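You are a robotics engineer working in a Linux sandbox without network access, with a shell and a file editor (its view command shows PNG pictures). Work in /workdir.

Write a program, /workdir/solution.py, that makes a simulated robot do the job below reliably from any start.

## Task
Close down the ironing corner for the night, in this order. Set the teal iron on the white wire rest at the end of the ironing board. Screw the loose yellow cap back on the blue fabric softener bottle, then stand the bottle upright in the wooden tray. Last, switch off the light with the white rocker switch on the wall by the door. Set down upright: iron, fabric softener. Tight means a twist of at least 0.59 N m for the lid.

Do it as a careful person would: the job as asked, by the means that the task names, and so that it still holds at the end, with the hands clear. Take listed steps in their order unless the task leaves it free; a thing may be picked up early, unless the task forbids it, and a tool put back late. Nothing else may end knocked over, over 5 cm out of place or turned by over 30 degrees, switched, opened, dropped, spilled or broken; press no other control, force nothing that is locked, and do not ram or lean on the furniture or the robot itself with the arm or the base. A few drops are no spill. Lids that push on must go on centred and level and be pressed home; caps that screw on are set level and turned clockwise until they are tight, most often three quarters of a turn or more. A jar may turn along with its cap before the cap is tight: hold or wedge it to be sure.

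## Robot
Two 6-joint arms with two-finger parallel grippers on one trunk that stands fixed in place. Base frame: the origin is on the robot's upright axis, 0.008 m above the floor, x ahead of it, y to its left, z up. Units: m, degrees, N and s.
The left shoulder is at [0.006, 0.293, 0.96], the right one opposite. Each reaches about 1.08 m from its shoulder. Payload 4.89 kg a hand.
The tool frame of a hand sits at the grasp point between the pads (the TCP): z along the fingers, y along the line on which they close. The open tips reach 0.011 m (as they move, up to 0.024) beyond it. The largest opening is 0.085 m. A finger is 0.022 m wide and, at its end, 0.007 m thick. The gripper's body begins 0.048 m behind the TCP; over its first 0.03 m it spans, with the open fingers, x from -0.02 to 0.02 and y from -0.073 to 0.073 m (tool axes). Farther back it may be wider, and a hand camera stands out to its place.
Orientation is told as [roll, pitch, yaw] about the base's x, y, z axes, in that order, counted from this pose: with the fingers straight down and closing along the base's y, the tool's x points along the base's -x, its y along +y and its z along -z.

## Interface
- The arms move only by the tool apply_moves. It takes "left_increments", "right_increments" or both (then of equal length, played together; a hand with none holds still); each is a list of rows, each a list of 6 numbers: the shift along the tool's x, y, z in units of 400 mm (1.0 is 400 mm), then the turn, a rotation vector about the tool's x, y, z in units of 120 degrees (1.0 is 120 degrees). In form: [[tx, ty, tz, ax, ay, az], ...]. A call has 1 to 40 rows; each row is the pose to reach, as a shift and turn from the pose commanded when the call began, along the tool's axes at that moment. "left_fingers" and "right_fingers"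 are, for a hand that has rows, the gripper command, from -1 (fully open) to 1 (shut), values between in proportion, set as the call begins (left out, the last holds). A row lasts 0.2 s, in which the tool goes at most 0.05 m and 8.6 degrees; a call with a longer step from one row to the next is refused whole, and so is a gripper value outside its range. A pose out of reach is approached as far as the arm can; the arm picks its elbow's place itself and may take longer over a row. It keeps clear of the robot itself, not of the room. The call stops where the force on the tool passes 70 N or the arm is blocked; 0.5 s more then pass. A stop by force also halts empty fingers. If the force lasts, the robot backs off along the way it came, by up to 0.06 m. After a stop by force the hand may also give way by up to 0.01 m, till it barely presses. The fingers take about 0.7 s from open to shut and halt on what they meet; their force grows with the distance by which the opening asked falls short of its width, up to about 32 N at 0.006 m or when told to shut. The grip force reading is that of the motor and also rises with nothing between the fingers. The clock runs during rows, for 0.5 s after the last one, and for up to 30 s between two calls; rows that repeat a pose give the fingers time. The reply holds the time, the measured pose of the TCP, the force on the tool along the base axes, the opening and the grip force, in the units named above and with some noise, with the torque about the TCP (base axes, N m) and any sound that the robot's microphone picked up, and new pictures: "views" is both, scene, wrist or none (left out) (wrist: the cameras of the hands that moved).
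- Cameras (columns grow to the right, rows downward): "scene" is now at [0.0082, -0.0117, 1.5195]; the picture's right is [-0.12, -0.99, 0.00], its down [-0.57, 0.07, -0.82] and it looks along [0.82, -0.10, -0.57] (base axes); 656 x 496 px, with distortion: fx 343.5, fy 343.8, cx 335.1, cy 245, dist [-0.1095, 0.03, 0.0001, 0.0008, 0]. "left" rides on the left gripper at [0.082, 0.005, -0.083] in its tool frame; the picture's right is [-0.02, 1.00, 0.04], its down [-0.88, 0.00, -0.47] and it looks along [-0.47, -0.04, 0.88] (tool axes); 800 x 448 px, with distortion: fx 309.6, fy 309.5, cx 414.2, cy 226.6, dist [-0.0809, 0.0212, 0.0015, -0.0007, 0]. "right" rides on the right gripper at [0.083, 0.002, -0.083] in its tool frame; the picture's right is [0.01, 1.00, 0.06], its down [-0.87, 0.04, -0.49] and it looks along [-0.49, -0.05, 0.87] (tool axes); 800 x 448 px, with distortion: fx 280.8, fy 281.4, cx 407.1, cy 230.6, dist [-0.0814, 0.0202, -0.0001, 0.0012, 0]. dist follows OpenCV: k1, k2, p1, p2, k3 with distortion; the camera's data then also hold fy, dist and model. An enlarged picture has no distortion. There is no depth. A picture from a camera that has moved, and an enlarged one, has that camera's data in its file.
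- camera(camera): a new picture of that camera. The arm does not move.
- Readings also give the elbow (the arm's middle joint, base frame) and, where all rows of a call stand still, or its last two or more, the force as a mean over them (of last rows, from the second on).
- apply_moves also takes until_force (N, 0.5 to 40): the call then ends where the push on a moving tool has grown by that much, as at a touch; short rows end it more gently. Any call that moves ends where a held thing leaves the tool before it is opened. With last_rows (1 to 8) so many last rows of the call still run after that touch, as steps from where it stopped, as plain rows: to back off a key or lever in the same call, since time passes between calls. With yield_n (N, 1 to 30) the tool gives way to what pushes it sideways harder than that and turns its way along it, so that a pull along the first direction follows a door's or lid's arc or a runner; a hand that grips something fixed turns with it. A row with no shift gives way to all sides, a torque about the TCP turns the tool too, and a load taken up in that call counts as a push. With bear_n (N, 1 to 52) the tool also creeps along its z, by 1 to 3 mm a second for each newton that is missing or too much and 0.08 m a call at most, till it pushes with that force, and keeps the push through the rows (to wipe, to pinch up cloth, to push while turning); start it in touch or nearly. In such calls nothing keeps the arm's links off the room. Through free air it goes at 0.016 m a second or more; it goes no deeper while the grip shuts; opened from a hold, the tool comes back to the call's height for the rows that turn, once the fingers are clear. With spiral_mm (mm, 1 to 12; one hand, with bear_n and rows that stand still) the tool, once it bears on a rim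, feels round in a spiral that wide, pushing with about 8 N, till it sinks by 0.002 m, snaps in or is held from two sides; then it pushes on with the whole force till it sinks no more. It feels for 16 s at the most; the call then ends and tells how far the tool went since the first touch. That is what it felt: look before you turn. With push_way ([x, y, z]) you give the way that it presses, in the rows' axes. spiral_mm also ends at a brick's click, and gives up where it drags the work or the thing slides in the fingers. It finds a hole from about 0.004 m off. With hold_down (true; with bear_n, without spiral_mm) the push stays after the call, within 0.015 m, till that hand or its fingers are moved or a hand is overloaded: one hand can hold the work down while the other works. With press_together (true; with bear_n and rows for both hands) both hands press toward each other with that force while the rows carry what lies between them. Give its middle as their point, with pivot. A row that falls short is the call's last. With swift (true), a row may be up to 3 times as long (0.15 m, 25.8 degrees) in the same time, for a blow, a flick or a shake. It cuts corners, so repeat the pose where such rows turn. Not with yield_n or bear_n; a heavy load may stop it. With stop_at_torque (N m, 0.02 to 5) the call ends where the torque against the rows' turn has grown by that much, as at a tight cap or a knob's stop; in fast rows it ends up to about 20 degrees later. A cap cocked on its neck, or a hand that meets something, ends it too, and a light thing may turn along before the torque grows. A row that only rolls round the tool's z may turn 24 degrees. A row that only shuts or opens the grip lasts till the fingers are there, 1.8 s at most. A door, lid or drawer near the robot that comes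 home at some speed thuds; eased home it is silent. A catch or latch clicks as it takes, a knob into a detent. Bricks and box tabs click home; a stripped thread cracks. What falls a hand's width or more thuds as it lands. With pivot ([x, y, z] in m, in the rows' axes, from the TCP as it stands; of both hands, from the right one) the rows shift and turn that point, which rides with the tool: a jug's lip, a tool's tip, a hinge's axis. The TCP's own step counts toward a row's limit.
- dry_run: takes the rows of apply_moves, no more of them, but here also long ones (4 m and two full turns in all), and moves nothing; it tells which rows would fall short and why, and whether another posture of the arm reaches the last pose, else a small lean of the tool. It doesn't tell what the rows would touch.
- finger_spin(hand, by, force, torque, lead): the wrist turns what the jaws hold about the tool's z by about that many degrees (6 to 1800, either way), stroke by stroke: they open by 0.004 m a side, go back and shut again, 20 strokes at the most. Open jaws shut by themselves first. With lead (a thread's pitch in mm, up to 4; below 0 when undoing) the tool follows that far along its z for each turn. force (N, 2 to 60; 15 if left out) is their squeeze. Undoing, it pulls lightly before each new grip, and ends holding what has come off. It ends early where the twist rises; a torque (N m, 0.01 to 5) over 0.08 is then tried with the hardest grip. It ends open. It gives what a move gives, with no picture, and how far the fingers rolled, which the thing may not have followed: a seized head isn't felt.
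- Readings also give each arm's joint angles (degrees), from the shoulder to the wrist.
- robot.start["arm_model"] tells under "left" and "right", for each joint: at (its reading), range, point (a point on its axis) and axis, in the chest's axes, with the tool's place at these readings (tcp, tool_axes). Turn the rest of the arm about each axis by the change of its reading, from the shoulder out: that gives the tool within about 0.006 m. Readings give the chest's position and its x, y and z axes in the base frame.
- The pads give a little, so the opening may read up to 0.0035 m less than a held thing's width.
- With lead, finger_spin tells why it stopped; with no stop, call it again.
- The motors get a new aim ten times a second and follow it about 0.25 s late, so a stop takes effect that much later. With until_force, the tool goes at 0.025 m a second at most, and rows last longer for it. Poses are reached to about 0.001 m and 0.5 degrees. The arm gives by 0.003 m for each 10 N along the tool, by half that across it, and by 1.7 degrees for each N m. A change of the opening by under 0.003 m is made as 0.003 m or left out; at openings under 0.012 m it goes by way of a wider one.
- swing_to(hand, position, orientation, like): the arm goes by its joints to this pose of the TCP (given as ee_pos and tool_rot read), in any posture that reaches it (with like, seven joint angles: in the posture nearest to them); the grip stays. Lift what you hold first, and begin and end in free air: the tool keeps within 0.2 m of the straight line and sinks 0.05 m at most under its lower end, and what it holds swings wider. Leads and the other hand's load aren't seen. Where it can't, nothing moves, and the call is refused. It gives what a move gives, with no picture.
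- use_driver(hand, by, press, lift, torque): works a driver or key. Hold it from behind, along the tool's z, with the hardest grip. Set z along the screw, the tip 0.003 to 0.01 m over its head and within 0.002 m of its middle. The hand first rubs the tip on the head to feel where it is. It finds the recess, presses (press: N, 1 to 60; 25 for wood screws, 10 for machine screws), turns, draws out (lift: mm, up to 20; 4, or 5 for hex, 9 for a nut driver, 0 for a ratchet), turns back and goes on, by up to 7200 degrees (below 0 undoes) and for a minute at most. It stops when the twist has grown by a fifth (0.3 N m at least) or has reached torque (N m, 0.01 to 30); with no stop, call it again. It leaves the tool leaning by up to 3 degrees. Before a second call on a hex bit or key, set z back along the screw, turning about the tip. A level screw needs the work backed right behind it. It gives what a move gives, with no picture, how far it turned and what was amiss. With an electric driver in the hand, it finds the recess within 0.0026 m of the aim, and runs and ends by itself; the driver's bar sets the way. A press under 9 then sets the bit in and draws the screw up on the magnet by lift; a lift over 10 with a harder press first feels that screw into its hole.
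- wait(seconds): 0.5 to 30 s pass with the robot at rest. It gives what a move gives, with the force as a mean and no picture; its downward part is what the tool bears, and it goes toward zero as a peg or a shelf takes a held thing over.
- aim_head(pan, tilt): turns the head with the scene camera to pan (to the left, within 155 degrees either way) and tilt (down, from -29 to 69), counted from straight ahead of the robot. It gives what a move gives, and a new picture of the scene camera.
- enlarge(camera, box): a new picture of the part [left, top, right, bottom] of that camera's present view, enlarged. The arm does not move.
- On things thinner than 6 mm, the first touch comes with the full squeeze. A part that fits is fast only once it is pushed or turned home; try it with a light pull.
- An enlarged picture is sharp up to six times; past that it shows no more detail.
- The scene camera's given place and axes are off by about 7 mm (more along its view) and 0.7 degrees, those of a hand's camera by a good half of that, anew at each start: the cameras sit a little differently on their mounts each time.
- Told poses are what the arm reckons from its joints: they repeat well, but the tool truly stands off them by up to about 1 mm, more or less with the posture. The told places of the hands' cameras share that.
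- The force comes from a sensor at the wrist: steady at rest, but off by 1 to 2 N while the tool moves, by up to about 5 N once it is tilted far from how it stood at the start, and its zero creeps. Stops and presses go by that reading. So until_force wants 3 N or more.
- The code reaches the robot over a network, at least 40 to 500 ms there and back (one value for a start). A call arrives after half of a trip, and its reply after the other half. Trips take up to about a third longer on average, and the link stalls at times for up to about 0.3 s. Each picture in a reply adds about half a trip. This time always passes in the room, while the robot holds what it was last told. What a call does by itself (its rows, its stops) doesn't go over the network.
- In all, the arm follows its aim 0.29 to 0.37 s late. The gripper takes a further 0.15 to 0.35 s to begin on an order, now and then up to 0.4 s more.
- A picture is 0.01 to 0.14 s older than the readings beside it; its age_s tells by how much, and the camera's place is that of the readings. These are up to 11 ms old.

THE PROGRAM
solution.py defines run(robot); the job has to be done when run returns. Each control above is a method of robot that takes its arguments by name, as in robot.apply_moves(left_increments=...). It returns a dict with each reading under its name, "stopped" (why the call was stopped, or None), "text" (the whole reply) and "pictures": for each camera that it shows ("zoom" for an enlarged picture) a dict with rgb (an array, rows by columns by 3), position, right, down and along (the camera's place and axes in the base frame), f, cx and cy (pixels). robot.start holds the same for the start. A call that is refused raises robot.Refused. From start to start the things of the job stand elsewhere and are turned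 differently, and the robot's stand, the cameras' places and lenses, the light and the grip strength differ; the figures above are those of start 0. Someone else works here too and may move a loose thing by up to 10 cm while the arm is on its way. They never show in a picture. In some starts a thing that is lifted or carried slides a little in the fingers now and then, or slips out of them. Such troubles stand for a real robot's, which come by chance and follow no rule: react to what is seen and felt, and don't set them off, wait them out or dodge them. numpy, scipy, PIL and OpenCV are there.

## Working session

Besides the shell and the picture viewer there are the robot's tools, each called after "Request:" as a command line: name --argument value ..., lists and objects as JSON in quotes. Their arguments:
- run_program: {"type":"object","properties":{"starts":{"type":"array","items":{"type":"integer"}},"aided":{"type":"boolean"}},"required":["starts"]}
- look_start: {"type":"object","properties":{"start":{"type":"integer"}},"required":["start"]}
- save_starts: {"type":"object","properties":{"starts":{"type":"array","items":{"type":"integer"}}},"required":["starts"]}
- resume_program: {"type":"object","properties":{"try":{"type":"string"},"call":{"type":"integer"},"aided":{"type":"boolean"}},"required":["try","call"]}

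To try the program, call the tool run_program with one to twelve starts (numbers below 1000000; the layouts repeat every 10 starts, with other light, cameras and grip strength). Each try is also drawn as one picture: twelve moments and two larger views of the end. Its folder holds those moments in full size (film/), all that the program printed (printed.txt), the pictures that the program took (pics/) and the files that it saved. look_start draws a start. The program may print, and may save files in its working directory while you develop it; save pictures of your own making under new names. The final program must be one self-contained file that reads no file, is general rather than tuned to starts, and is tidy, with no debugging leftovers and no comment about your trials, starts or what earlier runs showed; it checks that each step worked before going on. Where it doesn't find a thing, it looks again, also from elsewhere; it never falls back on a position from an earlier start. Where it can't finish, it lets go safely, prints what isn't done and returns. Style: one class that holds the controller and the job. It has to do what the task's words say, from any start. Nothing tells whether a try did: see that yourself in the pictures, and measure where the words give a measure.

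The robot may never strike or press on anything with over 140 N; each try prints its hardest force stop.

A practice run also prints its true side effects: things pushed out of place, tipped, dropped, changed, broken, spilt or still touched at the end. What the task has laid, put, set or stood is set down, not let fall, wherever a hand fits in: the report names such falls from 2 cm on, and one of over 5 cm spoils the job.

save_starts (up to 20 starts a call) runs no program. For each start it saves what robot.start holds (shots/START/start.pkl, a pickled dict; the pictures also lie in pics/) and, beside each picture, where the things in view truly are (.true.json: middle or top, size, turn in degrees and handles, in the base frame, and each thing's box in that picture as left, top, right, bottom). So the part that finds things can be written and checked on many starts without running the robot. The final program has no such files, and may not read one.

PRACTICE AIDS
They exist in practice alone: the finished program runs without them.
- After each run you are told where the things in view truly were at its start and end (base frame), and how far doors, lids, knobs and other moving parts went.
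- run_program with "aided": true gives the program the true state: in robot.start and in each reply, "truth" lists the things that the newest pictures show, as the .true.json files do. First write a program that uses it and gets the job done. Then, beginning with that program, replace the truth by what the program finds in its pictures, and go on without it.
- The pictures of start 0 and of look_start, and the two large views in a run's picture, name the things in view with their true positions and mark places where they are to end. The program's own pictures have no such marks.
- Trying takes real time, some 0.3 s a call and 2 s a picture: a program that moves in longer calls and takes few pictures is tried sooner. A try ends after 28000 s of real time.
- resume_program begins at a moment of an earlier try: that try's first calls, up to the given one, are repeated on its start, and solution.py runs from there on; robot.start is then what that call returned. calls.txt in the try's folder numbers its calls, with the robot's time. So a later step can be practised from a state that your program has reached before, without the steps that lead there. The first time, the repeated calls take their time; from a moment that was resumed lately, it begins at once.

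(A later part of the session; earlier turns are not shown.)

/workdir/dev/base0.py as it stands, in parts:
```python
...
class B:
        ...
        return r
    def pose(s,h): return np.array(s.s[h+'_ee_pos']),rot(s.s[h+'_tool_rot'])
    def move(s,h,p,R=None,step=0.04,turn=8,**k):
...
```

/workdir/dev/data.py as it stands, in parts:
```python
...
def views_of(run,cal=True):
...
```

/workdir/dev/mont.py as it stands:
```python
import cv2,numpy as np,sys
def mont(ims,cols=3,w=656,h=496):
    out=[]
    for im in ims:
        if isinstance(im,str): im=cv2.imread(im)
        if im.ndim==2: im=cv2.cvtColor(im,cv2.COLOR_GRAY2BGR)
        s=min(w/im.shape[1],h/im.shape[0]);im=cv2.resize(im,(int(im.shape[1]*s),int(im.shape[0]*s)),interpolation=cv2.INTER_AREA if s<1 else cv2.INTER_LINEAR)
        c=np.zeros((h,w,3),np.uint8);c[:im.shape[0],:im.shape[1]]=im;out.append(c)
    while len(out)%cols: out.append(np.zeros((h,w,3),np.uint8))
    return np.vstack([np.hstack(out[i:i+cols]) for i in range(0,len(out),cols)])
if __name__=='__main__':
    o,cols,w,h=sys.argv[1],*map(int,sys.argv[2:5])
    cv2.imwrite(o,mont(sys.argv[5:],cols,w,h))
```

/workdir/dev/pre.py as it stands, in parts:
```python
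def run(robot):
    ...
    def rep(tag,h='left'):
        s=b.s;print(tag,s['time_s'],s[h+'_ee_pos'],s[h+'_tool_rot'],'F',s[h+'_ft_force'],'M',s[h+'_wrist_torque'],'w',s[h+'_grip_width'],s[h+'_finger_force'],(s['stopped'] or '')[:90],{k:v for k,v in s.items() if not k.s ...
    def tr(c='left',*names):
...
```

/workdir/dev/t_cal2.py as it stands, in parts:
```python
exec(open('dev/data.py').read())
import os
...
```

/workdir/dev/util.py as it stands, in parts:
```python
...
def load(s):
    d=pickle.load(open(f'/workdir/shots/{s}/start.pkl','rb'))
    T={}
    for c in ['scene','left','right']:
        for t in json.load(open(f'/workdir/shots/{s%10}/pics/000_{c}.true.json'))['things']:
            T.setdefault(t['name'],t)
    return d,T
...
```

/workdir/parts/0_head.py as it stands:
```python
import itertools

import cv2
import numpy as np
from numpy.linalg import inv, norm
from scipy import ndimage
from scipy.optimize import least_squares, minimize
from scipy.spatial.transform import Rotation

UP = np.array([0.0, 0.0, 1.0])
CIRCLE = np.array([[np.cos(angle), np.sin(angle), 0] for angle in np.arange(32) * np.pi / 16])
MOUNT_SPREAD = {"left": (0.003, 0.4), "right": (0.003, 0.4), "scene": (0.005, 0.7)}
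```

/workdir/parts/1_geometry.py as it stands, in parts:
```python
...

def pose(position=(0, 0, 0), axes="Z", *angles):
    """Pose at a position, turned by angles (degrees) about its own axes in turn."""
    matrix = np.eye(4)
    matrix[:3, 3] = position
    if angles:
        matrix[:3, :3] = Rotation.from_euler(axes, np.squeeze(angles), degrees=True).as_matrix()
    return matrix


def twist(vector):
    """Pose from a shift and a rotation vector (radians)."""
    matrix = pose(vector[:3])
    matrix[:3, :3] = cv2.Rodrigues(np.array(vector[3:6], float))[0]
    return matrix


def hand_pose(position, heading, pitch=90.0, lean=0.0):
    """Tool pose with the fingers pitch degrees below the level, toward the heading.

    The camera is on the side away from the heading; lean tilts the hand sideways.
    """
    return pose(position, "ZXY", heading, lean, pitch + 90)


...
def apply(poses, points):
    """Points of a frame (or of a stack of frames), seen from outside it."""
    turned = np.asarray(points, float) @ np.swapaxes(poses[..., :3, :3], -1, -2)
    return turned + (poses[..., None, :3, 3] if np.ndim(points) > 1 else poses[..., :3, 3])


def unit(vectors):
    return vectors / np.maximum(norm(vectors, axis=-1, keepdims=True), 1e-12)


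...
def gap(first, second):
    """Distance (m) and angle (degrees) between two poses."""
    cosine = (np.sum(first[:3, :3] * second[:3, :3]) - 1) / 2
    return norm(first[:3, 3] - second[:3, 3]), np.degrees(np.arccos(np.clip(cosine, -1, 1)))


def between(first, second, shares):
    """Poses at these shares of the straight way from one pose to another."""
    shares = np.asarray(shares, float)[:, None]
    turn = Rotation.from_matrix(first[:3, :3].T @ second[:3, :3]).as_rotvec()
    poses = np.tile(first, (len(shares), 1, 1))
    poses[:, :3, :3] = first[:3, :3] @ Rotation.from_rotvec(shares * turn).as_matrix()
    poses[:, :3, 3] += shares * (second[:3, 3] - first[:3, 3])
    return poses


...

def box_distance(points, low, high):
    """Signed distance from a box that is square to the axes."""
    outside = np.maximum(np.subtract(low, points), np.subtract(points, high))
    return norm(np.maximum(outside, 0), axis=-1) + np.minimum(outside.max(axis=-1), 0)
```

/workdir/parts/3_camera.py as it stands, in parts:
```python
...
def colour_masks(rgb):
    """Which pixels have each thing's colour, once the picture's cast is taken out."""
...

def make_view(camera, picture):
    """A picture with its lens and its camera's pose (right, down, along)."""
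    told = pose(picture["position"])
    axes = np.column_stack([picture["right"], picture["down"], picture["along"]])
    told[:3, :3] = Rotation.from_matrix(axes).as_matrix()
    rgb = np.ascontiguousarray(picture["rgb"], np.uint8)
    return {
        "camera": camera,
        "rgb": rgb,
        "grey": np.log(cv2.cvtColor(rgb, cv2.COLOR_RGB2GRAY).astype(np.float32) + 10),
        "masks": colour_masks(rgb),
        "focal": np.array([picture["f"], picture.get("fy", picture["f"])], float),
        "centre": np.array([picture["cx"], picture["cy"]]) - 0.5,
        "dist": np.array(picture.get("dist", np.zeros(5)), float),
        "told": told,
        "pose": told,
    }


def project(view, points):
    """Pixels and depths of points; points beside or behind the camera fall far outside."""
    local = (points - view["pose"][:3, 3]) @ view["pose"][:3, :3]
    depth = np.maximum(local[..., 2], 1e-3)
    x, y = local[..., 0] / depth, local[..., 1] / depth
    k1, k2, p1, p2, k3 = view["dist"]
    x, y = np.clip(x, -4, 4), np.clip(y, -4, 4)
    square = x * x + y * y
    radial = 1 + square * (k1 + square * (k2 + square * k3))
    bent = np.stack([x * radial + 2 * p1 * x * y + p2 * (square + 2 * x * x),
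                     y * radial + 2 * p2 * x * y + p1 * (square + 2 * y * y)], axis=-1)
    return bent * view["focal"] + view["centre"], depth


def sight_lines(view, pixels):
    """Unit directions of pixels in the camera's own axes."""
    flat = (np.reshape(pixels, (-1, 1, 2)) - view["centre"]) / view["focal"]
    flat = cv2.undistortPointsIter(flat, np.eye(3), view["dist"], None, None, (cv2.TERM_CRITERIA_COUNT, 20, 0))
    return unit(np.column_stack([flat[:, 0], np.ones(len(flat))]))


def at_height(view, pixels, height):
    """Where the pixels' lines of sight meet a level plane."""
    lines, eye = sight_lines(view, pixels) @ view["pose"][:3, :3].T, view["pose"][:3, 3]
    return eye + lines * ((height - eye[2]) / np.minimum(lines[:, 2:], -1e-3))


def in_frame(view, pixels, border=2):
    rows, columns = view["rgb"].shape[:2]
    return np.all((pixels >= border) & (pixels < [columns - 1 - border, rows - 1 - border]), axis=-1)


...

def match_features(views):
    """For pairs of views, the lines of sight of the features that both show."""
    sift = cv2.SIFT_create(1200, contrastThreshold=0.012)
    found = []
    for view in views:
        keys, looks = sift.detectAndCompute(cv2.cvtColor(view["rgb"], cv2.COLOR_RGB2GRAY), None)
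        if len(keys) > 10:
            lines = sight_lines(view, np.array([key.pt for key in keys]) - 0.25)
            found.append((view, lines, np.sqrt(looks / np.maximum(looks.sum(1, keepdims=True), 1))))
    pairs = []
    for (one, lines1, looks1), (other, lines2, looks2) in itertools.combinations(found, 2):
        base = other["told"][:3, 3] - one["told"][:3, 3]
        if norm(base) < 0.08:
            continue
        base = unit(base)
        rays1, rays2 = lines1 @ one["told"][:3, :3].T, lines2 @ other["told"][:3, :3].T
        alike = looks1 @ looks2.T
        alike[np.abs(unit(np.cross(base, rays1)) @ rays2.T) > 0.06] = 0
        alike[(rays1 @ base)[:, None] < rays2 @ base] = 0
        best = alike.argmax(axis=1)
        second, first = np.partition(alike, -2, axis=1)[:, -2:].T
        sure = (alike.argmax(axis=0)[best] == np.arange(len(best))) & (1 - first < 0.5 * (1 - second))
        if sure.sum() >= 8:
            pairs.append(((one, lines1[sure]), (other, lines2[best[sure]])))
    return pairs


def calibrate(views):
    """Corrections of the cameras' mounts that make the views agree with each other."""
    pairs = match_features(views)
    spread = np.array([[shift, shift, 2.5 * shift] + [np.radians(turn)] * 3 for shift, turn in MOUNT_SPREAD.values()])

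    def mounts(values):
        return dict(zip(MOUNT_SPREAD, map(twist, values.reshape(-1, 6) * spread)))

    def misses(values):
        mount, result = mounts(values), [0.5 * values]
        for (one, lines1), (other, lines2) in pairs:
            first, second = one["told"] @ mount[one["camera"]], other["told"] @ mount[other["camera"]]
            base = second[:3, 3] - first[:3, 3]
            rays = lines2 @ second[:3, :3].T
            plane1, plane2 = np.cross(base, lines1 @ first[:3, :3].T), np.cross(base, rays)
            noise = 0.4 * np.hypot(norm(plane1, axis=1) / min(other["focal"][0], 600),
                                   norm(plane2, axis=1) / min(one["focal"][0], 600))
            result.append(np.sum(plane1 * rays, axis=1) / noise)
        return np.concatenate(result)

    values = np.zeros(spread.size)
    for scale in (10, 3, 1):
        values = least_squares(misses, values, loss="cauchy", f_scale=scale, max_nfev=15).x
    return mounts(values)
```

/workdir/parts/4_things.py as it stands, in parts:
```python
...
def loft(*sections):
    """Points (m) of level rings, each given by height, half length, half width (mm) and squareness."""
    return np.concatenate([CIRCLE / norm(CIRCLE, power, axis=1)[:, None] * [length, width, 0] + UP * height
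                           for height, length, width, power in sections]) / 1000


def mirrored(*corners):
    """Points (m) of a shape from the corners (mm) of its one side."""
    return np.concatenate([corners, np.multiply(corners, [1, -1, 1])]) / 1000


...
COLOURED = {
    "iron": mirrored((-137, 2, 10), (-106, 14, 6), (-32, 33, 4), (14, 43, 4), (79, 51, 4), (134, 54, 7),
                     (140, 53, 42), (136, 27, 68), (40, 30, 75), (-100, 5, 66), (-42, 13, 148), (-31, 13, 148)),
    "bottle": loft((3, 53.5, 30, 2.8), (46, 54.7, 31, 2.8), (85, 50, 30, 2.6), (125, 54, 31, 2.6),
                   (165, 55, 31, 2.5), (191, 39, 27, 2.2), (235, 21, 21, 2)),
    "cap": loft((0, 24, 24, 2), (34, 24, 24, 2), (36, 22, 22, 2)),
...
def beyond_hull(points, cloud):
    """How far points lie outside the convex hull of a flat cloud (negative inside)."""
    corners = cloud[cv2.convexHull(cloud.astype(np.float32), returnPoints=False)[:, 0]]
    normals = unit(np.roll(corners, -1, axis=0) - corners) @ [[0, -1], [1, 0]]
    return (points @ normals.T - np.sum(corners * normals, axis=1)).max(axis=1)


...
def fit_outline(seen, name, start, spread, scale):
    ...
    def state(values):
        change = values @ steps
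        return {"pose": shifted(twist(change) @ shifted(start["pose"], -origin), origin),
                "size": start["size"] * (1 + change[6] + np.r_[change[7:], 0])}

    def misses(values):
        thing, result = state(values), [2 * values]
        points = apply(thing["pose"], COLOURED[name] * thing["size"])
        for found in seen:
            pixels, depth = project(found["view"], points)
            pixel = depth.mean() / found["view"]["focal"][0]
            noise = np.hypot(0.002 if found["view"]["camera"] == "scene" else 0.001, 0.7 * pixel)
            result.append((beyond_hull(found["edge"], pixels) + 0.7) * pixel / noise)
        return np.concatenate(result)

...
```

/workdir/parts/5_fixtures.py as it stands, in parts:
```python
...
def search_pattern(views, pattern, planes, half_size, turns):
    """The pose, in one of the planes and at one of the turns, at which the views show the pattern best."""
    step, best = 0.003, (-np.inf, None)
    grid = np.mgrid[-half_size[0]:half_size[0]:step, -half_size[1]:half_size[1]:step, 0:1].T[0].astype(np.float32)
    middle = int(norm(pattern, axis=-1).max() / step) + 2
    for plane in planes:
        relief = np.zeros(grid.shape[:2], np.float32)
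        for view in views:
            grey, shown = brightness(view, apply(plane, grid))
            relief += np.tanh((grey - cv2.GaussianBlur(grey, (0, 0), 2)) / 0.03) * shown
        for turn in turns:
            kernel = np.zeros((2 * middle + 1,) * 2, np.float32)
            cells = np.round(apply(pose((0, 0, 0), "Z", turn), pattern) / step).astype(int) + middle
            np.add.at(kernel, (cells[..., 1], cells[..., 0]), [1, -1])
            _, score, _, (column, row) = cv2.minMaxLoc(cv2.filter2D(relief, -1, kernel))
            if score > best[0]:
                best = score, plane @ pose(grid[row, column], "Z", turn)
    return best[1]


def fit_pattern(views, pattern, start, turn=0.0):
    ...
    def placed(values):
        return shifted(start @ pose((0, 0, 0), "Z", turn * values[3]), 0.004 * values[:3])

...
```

```bash
cd /workdir && python3 - <<'E'
s=open('parts/3_camera.py').read()
i=s.index('def match_features')
s=s[:i]+'''def match_features(views):
    """Features that two views both show: the two views' numbers and the two lines of sight."""
    sift = cv2.SIFT_create(1200, contrastThreshold=0.012)
    found = []
    for number, view in enumerate(views):
        keys, looks = sift.detectAndCompute(cv2.cvtColor(view["rgb"], cv2.COLOR_RGB2GRAY), None)
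        if len(keys) > 10:
            lines = sight_lines(view, np.array([key.pt for key in keys]) - 0.25)
            found.append((number, lines, np.sqrt(looks / np.maximum(looks.sum(1, keepdims=True), 1))))
    numbers, lines = [], []
    for (one, lines1, looks1), (other, lines2, looks2) in itertools.combinations(found, 2):
        first, second = views[one]["told"], views[other]["told"]
        base = unit(second[:3, 3] - first[:3, 3])
        rays1, rays2 = lines1 @ first[:3, :3].T, lines2 @ second[:3, :3].T
        alike = looks1 @ looks2.T
        alike[np.abs(unit(np.cross(base, rays1)) @ rays2.T) > 0.06] = 0
        alike[(rays1 @ base)[:, None] < rays2 @ base] = 0
        best = alike.argmax(axis=1)
        runner_up, winner = np.partition(alike, -2, axis=1)[:, -2:].T
        sure = (alike.argmax(axis=0)[best] == np.arange(len(best))) & (1 - winner < 0.5 * (1 - runner_up))
        if sure.sum() >= 8 and gap(first, second)[0] > 0.08:
            numbers += [(one, other)] * sure.sum()
            lines += zip(lines1[sure], lines2[best[sure]])
    return np.reshape(numbers, (-1, 2)).astype(int), np.reshape(lines, (-1, 2, 3))


def calibrate(views):
    """Corrections of the cameras' mounts that make the lines of sight of shared features meet."""
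    numbers, lines = match_features(views)
    focal = np.array([min(view["focal"][0], 600) for view in views])[numbers[:, ::-1]]
    spread = np.array([[shift, shift, 2.5 * shift] + [np.radians(turn)] * 3 for shift, turn in MOUNT_SPREAD.values()])

    def mounts(values):
        return dict(zip(MOUNT_SPREAD, map(twist, values.reshape(-1, 6) * spread)))

    def misses(values, scale):
        mount = mounts(values)
        cameras = np.array([view["told"] @ mount[view["camera"]] for view in views])[numbers]
        rays = np.einsum("nkij,nkj->nki", cameras[..., :3, :3], lines)
        planes = np.cross(np.diff(cameras[..., :3, 3], axis=1), rays)
        noise = 0.4 * norm(norm(planes, axis=2) / focal, axis=1)
        return np.r_[values, softened(np.sum(planes[:, 0] * rays[:, 1], axis=1) / noise, scale)]

    values = np.zeros(spread.size)
    for scale in (15, 4, 1):
        values = least_squares(misses, values, args=(scale,), max_nfev=12, ftol=1e-5).x
    return mounts(values)
'''
i=s.index('def at_height');j=s.index('def in_frame');s=s[:i]+s[j:]
open('parts/3_camera.py','w').write(s)

s=open('parts/1_geometry.py').read()
i=s.index('def pose(');j=s.index('def twist')
s=s[:i]+'''def pose(position=(0, 0, 0), heading=0.0, lean=0.0, nod=0.0):
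    """Pose (or stack of poses) at a position, turned about its own z, x and y in turn (degrees)."""
    angles = np.stack(np.broadcast_arrays(heading, lean, nod, np.asarray(position)[..., 0])[:3], axis=-1)
    matrix = np.tile(np.eye(4), angles.shape[:-1] + (1, 1))
    matrix[..., :3, :3] = Rotation.from_euler("ZXY", angles, degrees=True).as_matrix()
    matrix[..., :3, 3] = position
    return matrix


'''+s[j:]
s=s.replace('pose(position, "ZXY", heading, lean, pitch + 90)','pose(position, heading, lean, pitch + 90)')
i=s.index('def between');j=s.index('def box_distance')
s=s[:i]+'''def backed(tools, distance):
    """Tool poses drawn back along the fingers."""
    return tools @ pose(-distance * UP)


def softened(misses, scale):
    """Misses whose squares grow only slowly beyond the scale, so that strays don't count."""
    return np.sign(misses) * scale * np.sqrt(np.log1p((misses / scale) ** 2))


'''+s[j:]
s+='''

def body_distance(points, body):
    """Roughly the signed distance from the convex hull of a body's points."""
    ways = np.mgrid[-2:3, -2:3, -1:2].reshape(3, -1).T
    normals = unit(ways[ways.any(axis=1)] / np.sqrt(np.ptp(body, axis=0))).astype(np.float32)
    reach = (body @ normals.T).max(axis=0).astype(np.float32)
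    distance = box_distance(points, body.min(axis=0), body.max(axis=0))
    near = distance < 0.12
    distance[near] = np.maximum(distance[near], (points[near].astype(np.float32) @ normals.T - reach).max(axis=1))
    return distance
'''
open('parts/1_geometry.py','w').write(s)

s=open('parts/5_fixtures.py').read().replace('pose((0, 0, 0), "Z", turn)','pose(heading=turn)').replace('pose((0, 0, 0), "Z", turn * values[3])','pose(heading=turn * values[3])').replace('"Z", turn','turn')
open('parts/5_fixtures.py','w').write(s)

s=open('parts/4_things.py').read().replace('"Z", turn','turn')
s=s.replace('thing, result = state(values), [2 * values]','thing, result = state(values), [values]')
s=s.replace('result.append((beyond_hull(found["edge"], pixels) + 0.7) * pixel / noise)','result.append(0.3 * softened((beyond_hull(found["edge"], pixels) + 0.7) * pixel / noise, scale))')
s=s.replace('loss="cauchy", f_scale=scale, ','')
s=s.replace('''CORE =''','''SOLID = dict(
    COLOURED,
    iron=np.concatenate([COLOURED["iron"], mirrored((-140, 3, 0), (20, 50, 0), (140, 58, 0), (45, 15, 144), (125, 15, 135))]),
    bottle=np.concatenate([COLOURED["bottle"], loft((266, 25, 25, 2))])[::2],
)
CORE =''')
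open('parts/4_things.py','w').write(s)
s=open('dev/data.py').read().replace(",'Z',",",");open('dev/data.py','w').write(s)
E
cat > parts/2_arm.py <<'E'


# ---------------------------------------------------------------- the arms

def arm_posture(hand, tools):
    """For a stack of tool poses: the joint angles (degrees) and the corners of the arm's centre line."""
    mirror = np.array([1, -1 if hand == "left" else 1, 1])
    across, along, tcp = (tools[:, :3, column] * mirror for column in (0, 2, 3))
    wrist = tcp - HAND_LENGTH * along - ARM_ROOT
    swing = np.arctan2(wrist[:, 1], wrist[:, 0]) - np.arcsin(np.minimum(ARM_OFFSET / norm(wrist[:, :2], axis=1), 1))
    ahead = np.column_stack([np.cos(swing), np.sin(swing), 0 * swing])
    side = np.cross(UP, ahead)
    link = unit(np.cross(along, side))
    end = wrist - WRIST_LINK * link - ARM_OFFSET * side
    bend = np.arccos(np.clip((dot(end, end) - UPPER_ARM ** 2 - FOREARM ** 2) / (2 * UPPER_ARM * FOREARM), -1, 1))
    lift = np.arctan2(dot(end, ahead), end[:, 2]) - np.arctan2(np.sin(bend), UPPER_ARM / FOREARM + np.cos(bend))
    elbow = UPPER_ARM * (np.sin(lift)[:, None] * ahead + np.cos(lift)[:, None] * UP)
    joints = [swing, lift, bend, lift + bend + np.arctan2(link[:, 2], dot(link, ahead)),
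              np.arccos(np.clip(dot(along, side), -1, 1)),
              np.arctan2(dot(np.cross(across, link), along), -dot(across, link))]
    corners = [0 * side, ARM_OFFSET * side, elbow + ARM_OFFSET * side, elbow, end, end + ARM_OFFSET * side, wrist]
    return np.degrees(np.column_stack(joints)), (np.stack(corners, axis=1) + ARM_ROOT) * mirror


def link_balls(corners):
    """Centres and radii of balls that wrap an arm's joints and its two long links."""
    links = [corners[:, first] * (1 - share) + corners[:, first + 1] * share
             for first in (1, 3) for share in (0.2, 0.4, 0.6, 0.8)]
    return np.concatenate([corners, np.stack(links, axis=1)], axis=1), np.repeat([0.075, 0.062, 0.05], [4, 3, 8])


def hand_balls(opening):
    """Centres (tool frame) and radii of balls that wrap the fingers, the gripper and its camera."""
    half, tip = opening / 2, 0.024 - 0.013 * (opening / FULL_OPENING) ** 2
    finger = np.array([[0, half + 0.003, tip - 0.01, 0.01], [0, half + 0.006, tip - 0.028, 0.012],
                       [0, half + 0.012, tip - 0.045, 0.016], [0, 0.03 + 0.55 * half, -0.06, 0.021]])
    body = [[0, 0, -0.09, 0.042], [0, 0, -0.135, 0.042], [0, 0, -0.18, 0.045], [0.09, 0, -0.1, 0.035]]
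    balls = np.concatenate([finger, finger * [1, -1, 1, 1], body])
    return balls[:, :3], balls[:, 3]


def leg(hand, start, end, step):
    """Tool poses along a straight move that starts and ends softly and turns within the wrist's range."""
    ends = np.array([start, end])
    angles = Rotation.from_matrix(ends[:, :3, :3]).as_euler("ZXY", degrees=True)
    swing = arm_posture(hand, ends)[0][:, 0] * (-1 if hand == "left" else 1)
    middle = np.column_stack([swing, [0, 0], [180, 180]])
    values = np.column_stack([ends[:, :3, 3], (angles - middle + 180) % 360 + middle - 180])
    change = values[1] - values[0]
    count = int(max(norm(change[:3]) / step, np.hypot(abs(change[3]) + abs(change[5]), change[4]) / 5.5)) + 2
    shares = np.arange(1, count + 1)[:, None] / count
    values = values[0] + change * shares ** 2 * (3 - 2 * shares)
    return pose(values[:, :3], *values[:, 3:].T)
E
cat >> parts/0_head.py <<'E'

HANDS = ("left", "right")
ARM_ROOT = np.array([0.06, -0.42, 0.96])
UPPER_ARM, FOREARM, ARM_OFFSET, WRIST_LINK, HAND_LENGTH = 0.425, 0.392, 0.134, 0.1, 0.242
JOINT_RANGE = np.array([[-100, -40, 14, -55, 22, -168], [110, 100, 150, 260, 158, 168]])
FULL_OPENING = 0.0853
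E
python3 - <<'E'
s=open('/workdir/parts/1_geometry.py').read()
s=s.replace('def unit(','def dot(first, second):\n    return np.sum(first * second, axis=-1)\n\n\ndef unit(')
open('/workdir/parts/1_geometry.py','w').write(s)
exec(open('/workdir/dev/data.py').read())
ims=[]
for run,idx in (('010_start3',(0,3,5,7,9,12,16)),('007_start2',None),('006_start2',None)):
    V=views_of(run,run.startswith('010'))
    for i,v in enumerate(V):
        if idx and i not in idx: continue
        if not idx and (v['tag'][:6]!='scene:'): continue
        st=v['state'];im=v['rgb'][:,:,::-1].copy()
        for h in HANDS:
            t=pose(st[h+'_ee_pos']);t[:3,:3]=Rotation.from_euler('xyz',st[h+'_tool_rot'],degrees=True).as_matrix()@np.diag([-1,1,-1])
            q,c=arm_posture(h,t[None]);print(run,i,h,(q[0]-np.delete(st[h+'_joint angles'],2)).round(1),q[0].round())
            C,R=link_balls(c);C2,R2=hand_balls(st[h+'_grip_width'])
            px,d=project(v,np.r_[C[0],apply(t,C2)])
            for p,dd,r in zip(px,d,np.r_[R,R2]):
                if dd>r+.05: cv2.circle(im,tuple(p.astype(int)),int(r/dd*v['focal'][0]),(0,0,255),1)
        if i in(0,3,5) or not idx: ims.append(im)
cv2.imwrite('/workdir/v/a.png',mont(ims[:6],3,530,400))
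E
```

```text
010_start3 0 left [-0.  0. -0. -0.  0. -0.] [25. -4. 64. 59. 90. 25.]
010_start3 0 right [0.  0.  0.1 0.1 0.  0. ] [ 18. -10.  62.  52.  90.  18.]
010_start3 3 left [ 0.  -0.   0.1  0.  -0.  -0. ] [  3. -13.  78.  67.  86. -67.]
010_start3 3 right [0.  0.  0.1 0.1 0.  0. ] [ 18. -10.  62.  52.  90.  18.]
010_start3 5 left [ 0. -0.  0.  0. -0. -0.] [  3. -13.  78.  67.  86. -67.]
010_start3 5 right [-0.  -0.1  0.   0.  -0.1  0. ] [ 18. -17.  82.  74.  86. -26.]
010_start3 7 left [ 0.  -0.   0.1  0.  -0.   0.1] [ 25.   5.  65.  71. 100.  85.]
010_start3 7 right [ 0.  -0.1  0.   0.  -0.1 -0.1] [ 26. -10.  52.  52. 107.  59.]
010_start3 9 left [-0.   0.  -0.  -0.1 -0.1 -0. ] [ -3. -22.  99. 107.  83. -11.]
010_start3 9 right [-0.1 -0.1  0.   0.  -0.1 -0.1] [ 26. -10.  52.  52. 107.  59.]
010_start3 12 left [-0. -0.  0.  0.  0. -0.] [ -7. -11.  48.  37.  90.  -8.]
010_start3 12 right [ 0.  -0.1  0.   0.  -0.1 -0.1] [ 26. -10.  52.  52. 107.  59.]
010_start3 16 left [-0. -0.  0.  0.  0. -0.] [ -7. -11.  48.  37.  90.  -8.]
010_start3 16 right [-0. -0.  0. -0.  0. -0.] [ 15. -15. 116. 140. 146.  44.]
006_start2 7 left [ 0. -0. -0. -0.  0.  0.] [  0.   9.  71.  80.  90. -10.]
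006_start2 7 right [-0.  -0.1  0.  -0.  -0.1 -0. ] [ 43.  29. 101. 184. 102.   8.]
```

View /workdir/v/a.png

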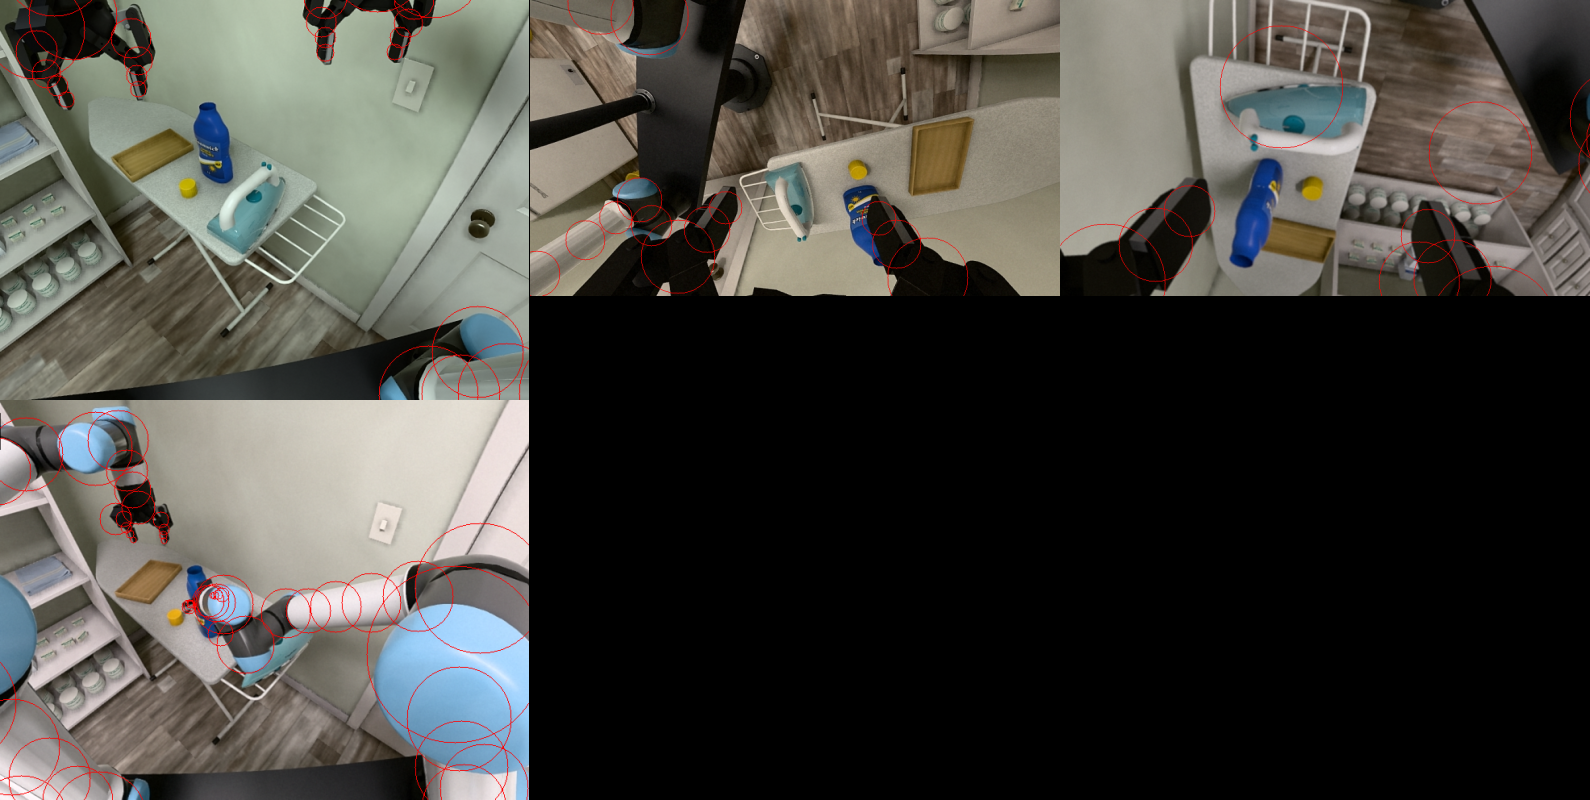

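```bash
cd /workdir && python3 - <<'E'
exec(open('/workdir/dev/data.py').read())
R=[]
for s in range(60):
    d=pickle.load(open(f'shots/{s}/start.pkl','rb'))
    for c,p in d['pictures'].items():
        v=make_view(c,p);h,w=v['rgb'].shape[:2]
        l=sight_lines(v,np.array([[0.,0],[w,h],[0,h],[w,0]]));sq=((l[:,:2]/l[:,2:])**2).sum(1).max()
        R.append(np.r_[c=='scene',v['focal'][0],v['dist'],sq,w,h])
R=np.array(R);np.set_printoptions(precision=4)
for k in (0,1): print(np.percentile(R[R[:,0]==k],[0,10,50,90,100],axis=0))
print({p.get('model') for p in d['pictures'].values()})
P=pickle.load(open('runs/010_start3/pics.pkl','rb'))[0];print([p['rgb'].shape for p in P]);print(P[5]['dist'])
E
```

```text
[[  0.     248.7     -0.098   -0.0184  -0.0028  -0.0023   0.       2.1452 800.     448.    ]
 [  0.     264.33    -0.0882  -0.002   -0.0009  -0.001    0.       2.3486 800.     448.    ]
 [  0.     297.5     -0.0558   0.0125   0.0002   0.0001   0.       2.8264 800.     448.    ]
 [  0.     338.91    -0.0264   0.0274   0.0016   0.0012   0.       3.3524 800.     448.    ]
 [  0.     407.7     -0.0185   0.04     0.0028   0.0029   0.       3.738  800.     448.    ]]
[[  1.     273.1     -0.1559  -0.0008  -0.0019  -0.003    0.       1.4735 656.     496.    ]
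 [  1.     298.02    -0.1481   0.0137  -0.0012  -0.0015   0.       1.6133 656.     496.    ]
 [  1.     330.85    -0.1154   0.0301  -0.0001  -0.0002   0.       2.0869 656.     496.    ]
 [  1.     378.85    -0.092    0.041    0.0011   0.001    0.       2.5852 656.     496.    ]
 [  1.     410.      -0.078    0.0588   0.0021   0.0016   0.       2.7548 656.     496.    ]]
{'radial'}
[(496, 656, 3), (448, 800, 3), (448, 800, 3), (448, 800, 3), (448, 800, 3), (448, 800, 3), (448, 800, 3), (448, 800, 3), (448, 800, 3), (448, 800, 3), (448, 800, 3), (448, 800, 3), (496, 656, 3), (502, 656, 3), (502, 656, 3), (502, 656, 3), (448, 800, 3), (448, 800, 3)]
[-0.0585 -0.0184 -0.0005  0.0005  0.    ]
```

```bash
cd /workdir && python3 - <<'E'
s=open('parts/3_camera.py').read()
i=s.index('def make_view');j=s.index('def sight_lines')
s=s[:i]+'''def make_view(camera, picture):
    """A picture with its lens and its camera's pose (right, down, along)."""
    told = pose(picture["position"])
    axes = np.column_stack([picture["right"], picture["down"], picture["along"]])
    told[:3, :3] = Rotation.from_matrix(axes).as_matrix()
    rgb = np.ascontiguousarray(picture["rgb"], np.uint8)
    k1, k2, p1, p2, k3 = map(float, picture.get("dist", np.zeros(5)))
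    squares = np.linspace(0, 4.5, 46)
    widest = squares[np.argmax(np.sqrt(squares) * np.polyval([k3, k2, k1, 1], squares))]
    return {
        "camera": camera,
        "rgb": rgb,
        "grey": np.log(cv2.cvtColor(rgb, cv2.COLOR_RGB2GRAY).astype(np.float32) + 10),
        "masks": colour_masks(rgb),
        "focal": np.array([picture["f"], picture.get("fy", picture["f"])], float),
        "centre": np.array([picture["cx"], picture["cy"]]) - 0.5,
        "lens": (k1, k2, k3, p1, p2, float(widest)),
        "told": told,
        "pose": told,
    }


def project(view, points):
    """Pixels and depths of points; points beside or behind the camera fall far outside."""
    local = (points - view["pose"][:3, 3]) @ view["pose"][:3, :3]
    depth = np.maximum(local[..., 2], 1e-3)
    x, y = local[..., 0] / depth, local[..., 1] / depth
    k1, k2, k3, p1, p2, widest = view["lens"]
    excess = np.sqrt(np.maximum((x * x + y * y) / widest, 1))
    x, y = x / excess, y / excess
    square = x * x + y * y
    radial = 1 + square * (k1 + square * (k2 + square * k3))
    bent = np.stack([x * radial + 2 * p1 * x * y + p2 * (square + 2 * x * x),
                     y * radial + 2 * p2 * x * y + p1 * (square + 2 * y * y)], axis=-1)
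    return bent * excess[..., None] * view["focal"] + view["centre"], depth


'''+s[j:]
s=s.replace('''    flat = cv2.undistortPointsIter(flat, np.eye(3), view["dist"], None, None, (cv2.TERM_CRITERIA_COUNT, 20, 0))''','''    dist = np.take(view["lens"], [0, 1, 3, 4, 2])
    flat = cv2.undistortPointsIter(flat, np.eye(3), dist, None, None, (cv2.TERM_CRITERIA_COUNT, 20, 0))''')
open('parts/3_camera.py','w').write(s)
E
grep -h -m3 -A3 -i "spin\|spiral" runs/007_start2/printed.txt | cut -c1-400 | head -20; sed -n 85,105p runs/007_start2/calls.txt | cut -c1-200; tail -25 runs/009_start2/printed.txt | cut -c1-300
```

```text
spiral 113.8 [0.5762, 0.1675, 1.1393] [-0.2, 0.1, -10.3] F [-1.1, 0.0, 1.1] M [-0.08, -0.08, -0.01] w 0.0496 34.2 stopped in row 5 (left hand): it sank and bears again, or is held from two sides; the comm {'the left tool went since the first touch': [-0.0017, 0.0011, -0.0298]}
['time_s: 113.8', "left joints allow a turn about the tool's z of: [170.0, -170.0]", 'the left tool went since the first touch: [-0.0017, 0.0011, -0.0298]', 'chest position: [0.0, -0.0001, 0.96]', 'chest axes: [[1.0, 0.0, 0.0], [0.0, 1.0, 0.0], [0.0, 0.0, 1.0]]', 'head pan, tilt: [-3.2, 40.8]', 'stopped in row 5 (left hand): it sank and bears again, or is held from two sides; the commanded pose is
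    fabric softener {'centre': [0.578, 0.167, 1.011], 'yaw': -151.0, 'tilt': 0, 'foot_top_z': [0.88, 1.143]}
    lid {'centre': [0.577, 0.167, 1.131], 'yaw': 48.0, 'tilt': 0, 'foot_top_z': [1.113, 1.149]}
spin 142.1 [0.5781, 0.1672, 1.1371] [-0.1, 0.9, -36.9] F [-0.5, 0.7, -0.2] M [-0.11, -0.07, 0.01] w 0.0732 0.1 the twist at the wrist rose to the torque asked for {'fingers rolled': 250.0, 'strokes': 4}
time_s: 142.1
left_ee_pos: [0.5781, 0.1672, 1.1371]
left_tool_rot: [-0.1, 0.9, -36.9]
85 92.4 s camera
86 95.1 s apply_moves
87 97.6 s apply_moves
88 97.7 s camera
89 100.0 s apply_moves
90 101.5 s apply_moves
91 102.5 s wait
92 102.6 s camera
93 103.5 s apply_moves
94 105.2 s apply_moves
95 105.3 s camera
96 113.8 s apply_moves
97 113.9 s camera
98 142.1 s finger_spin
99 142.2 s camera
[ 22.3289  -2.181    0.     116.1596 156.871  144.7708  41.3243] [  8.8553   4.8525   0.     110.9238 169.3242 134.6594  27.4385]
before 68.5 [0.6223, -0.3451, 1.1911] [0.1, -65.1, -42.2] F [-1.8, 2.1, 3.0] M [0.13, 0.23, -0.06] w 0.0 27.9  
0.014 70.9 [0.6349, -0.3554, 1.1911] [0.2, -65.1, -42.2] F [-1.6, 2.5, 2.5] M [0.07, 0.19, -0.1] w 0.0 28.1  
0.012 71.9 [0.6357, -0.3567, 1.191] [0.2, -65.1, -42.2] F [-1.4, 2.4, 2.4] M [0.08, 0.2, -0.1] w 0.0 28.3  
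0.01 72.8 [0.6376, -0.3588, 1.1911] [0.2, -65.1, -42.2] F [-1.8, 2.0, 2.9] M [0.14, 0.22, -0.05] w 0.0 28.1  
0.008 73.7 [0.6392, -0.3598, 1.1911] [0.2, -65.1, -42.2] F [-1.0, 2.2, 2.2] M [0.06, 0.21, -0.12] w 0.0 28.0  
0.006 74.5 [0.6393, -0.36, 1.1911] [0.2, -65.1, -42.2] F [-4.2, 4.4, 2.5] M [0.09, 0.22, -0.09] w 0.0 25.2  
0.004 75.6 [0.6409, -0.3613, 1.1902] [0.2, -65.0, -42.1] F [-3.1, 4.4, 2.2] M [0.06, 0.23, -0.15] w 0.0 25.2  
0.002 76.5 [0.6428, -0.3627, 1.1905] [0.2, -65.0, -42.1] F [-2.8, 4.7, 2.9] M [0.14, 0.29, -0.12] w 0.0 24.5  {'heard': 'click'}
{'name': 'laundry light switch', 'centre': [0.663, -0.382, 1.2], 'handles': [[0.66, -0.379, 1.199]], 'moves': 'turns', 'axis': [0.67, 0.74, 0.0], 'pivot': [0.665, -0.383, 1.2], 'now': -12.0, 'shut_open': [-12.0, 12.0]}
scene: 134.35597278225808
scenezoom: 160.39080669193146
right: 158.5868870907738
right: 152.5628199404762
rightzoom: 139.6224488467262
right: 150.6941713169643
right: 0.3826971726190476
rightzoom: 0.3622944568452381
scene: 0.7345194482690794
```

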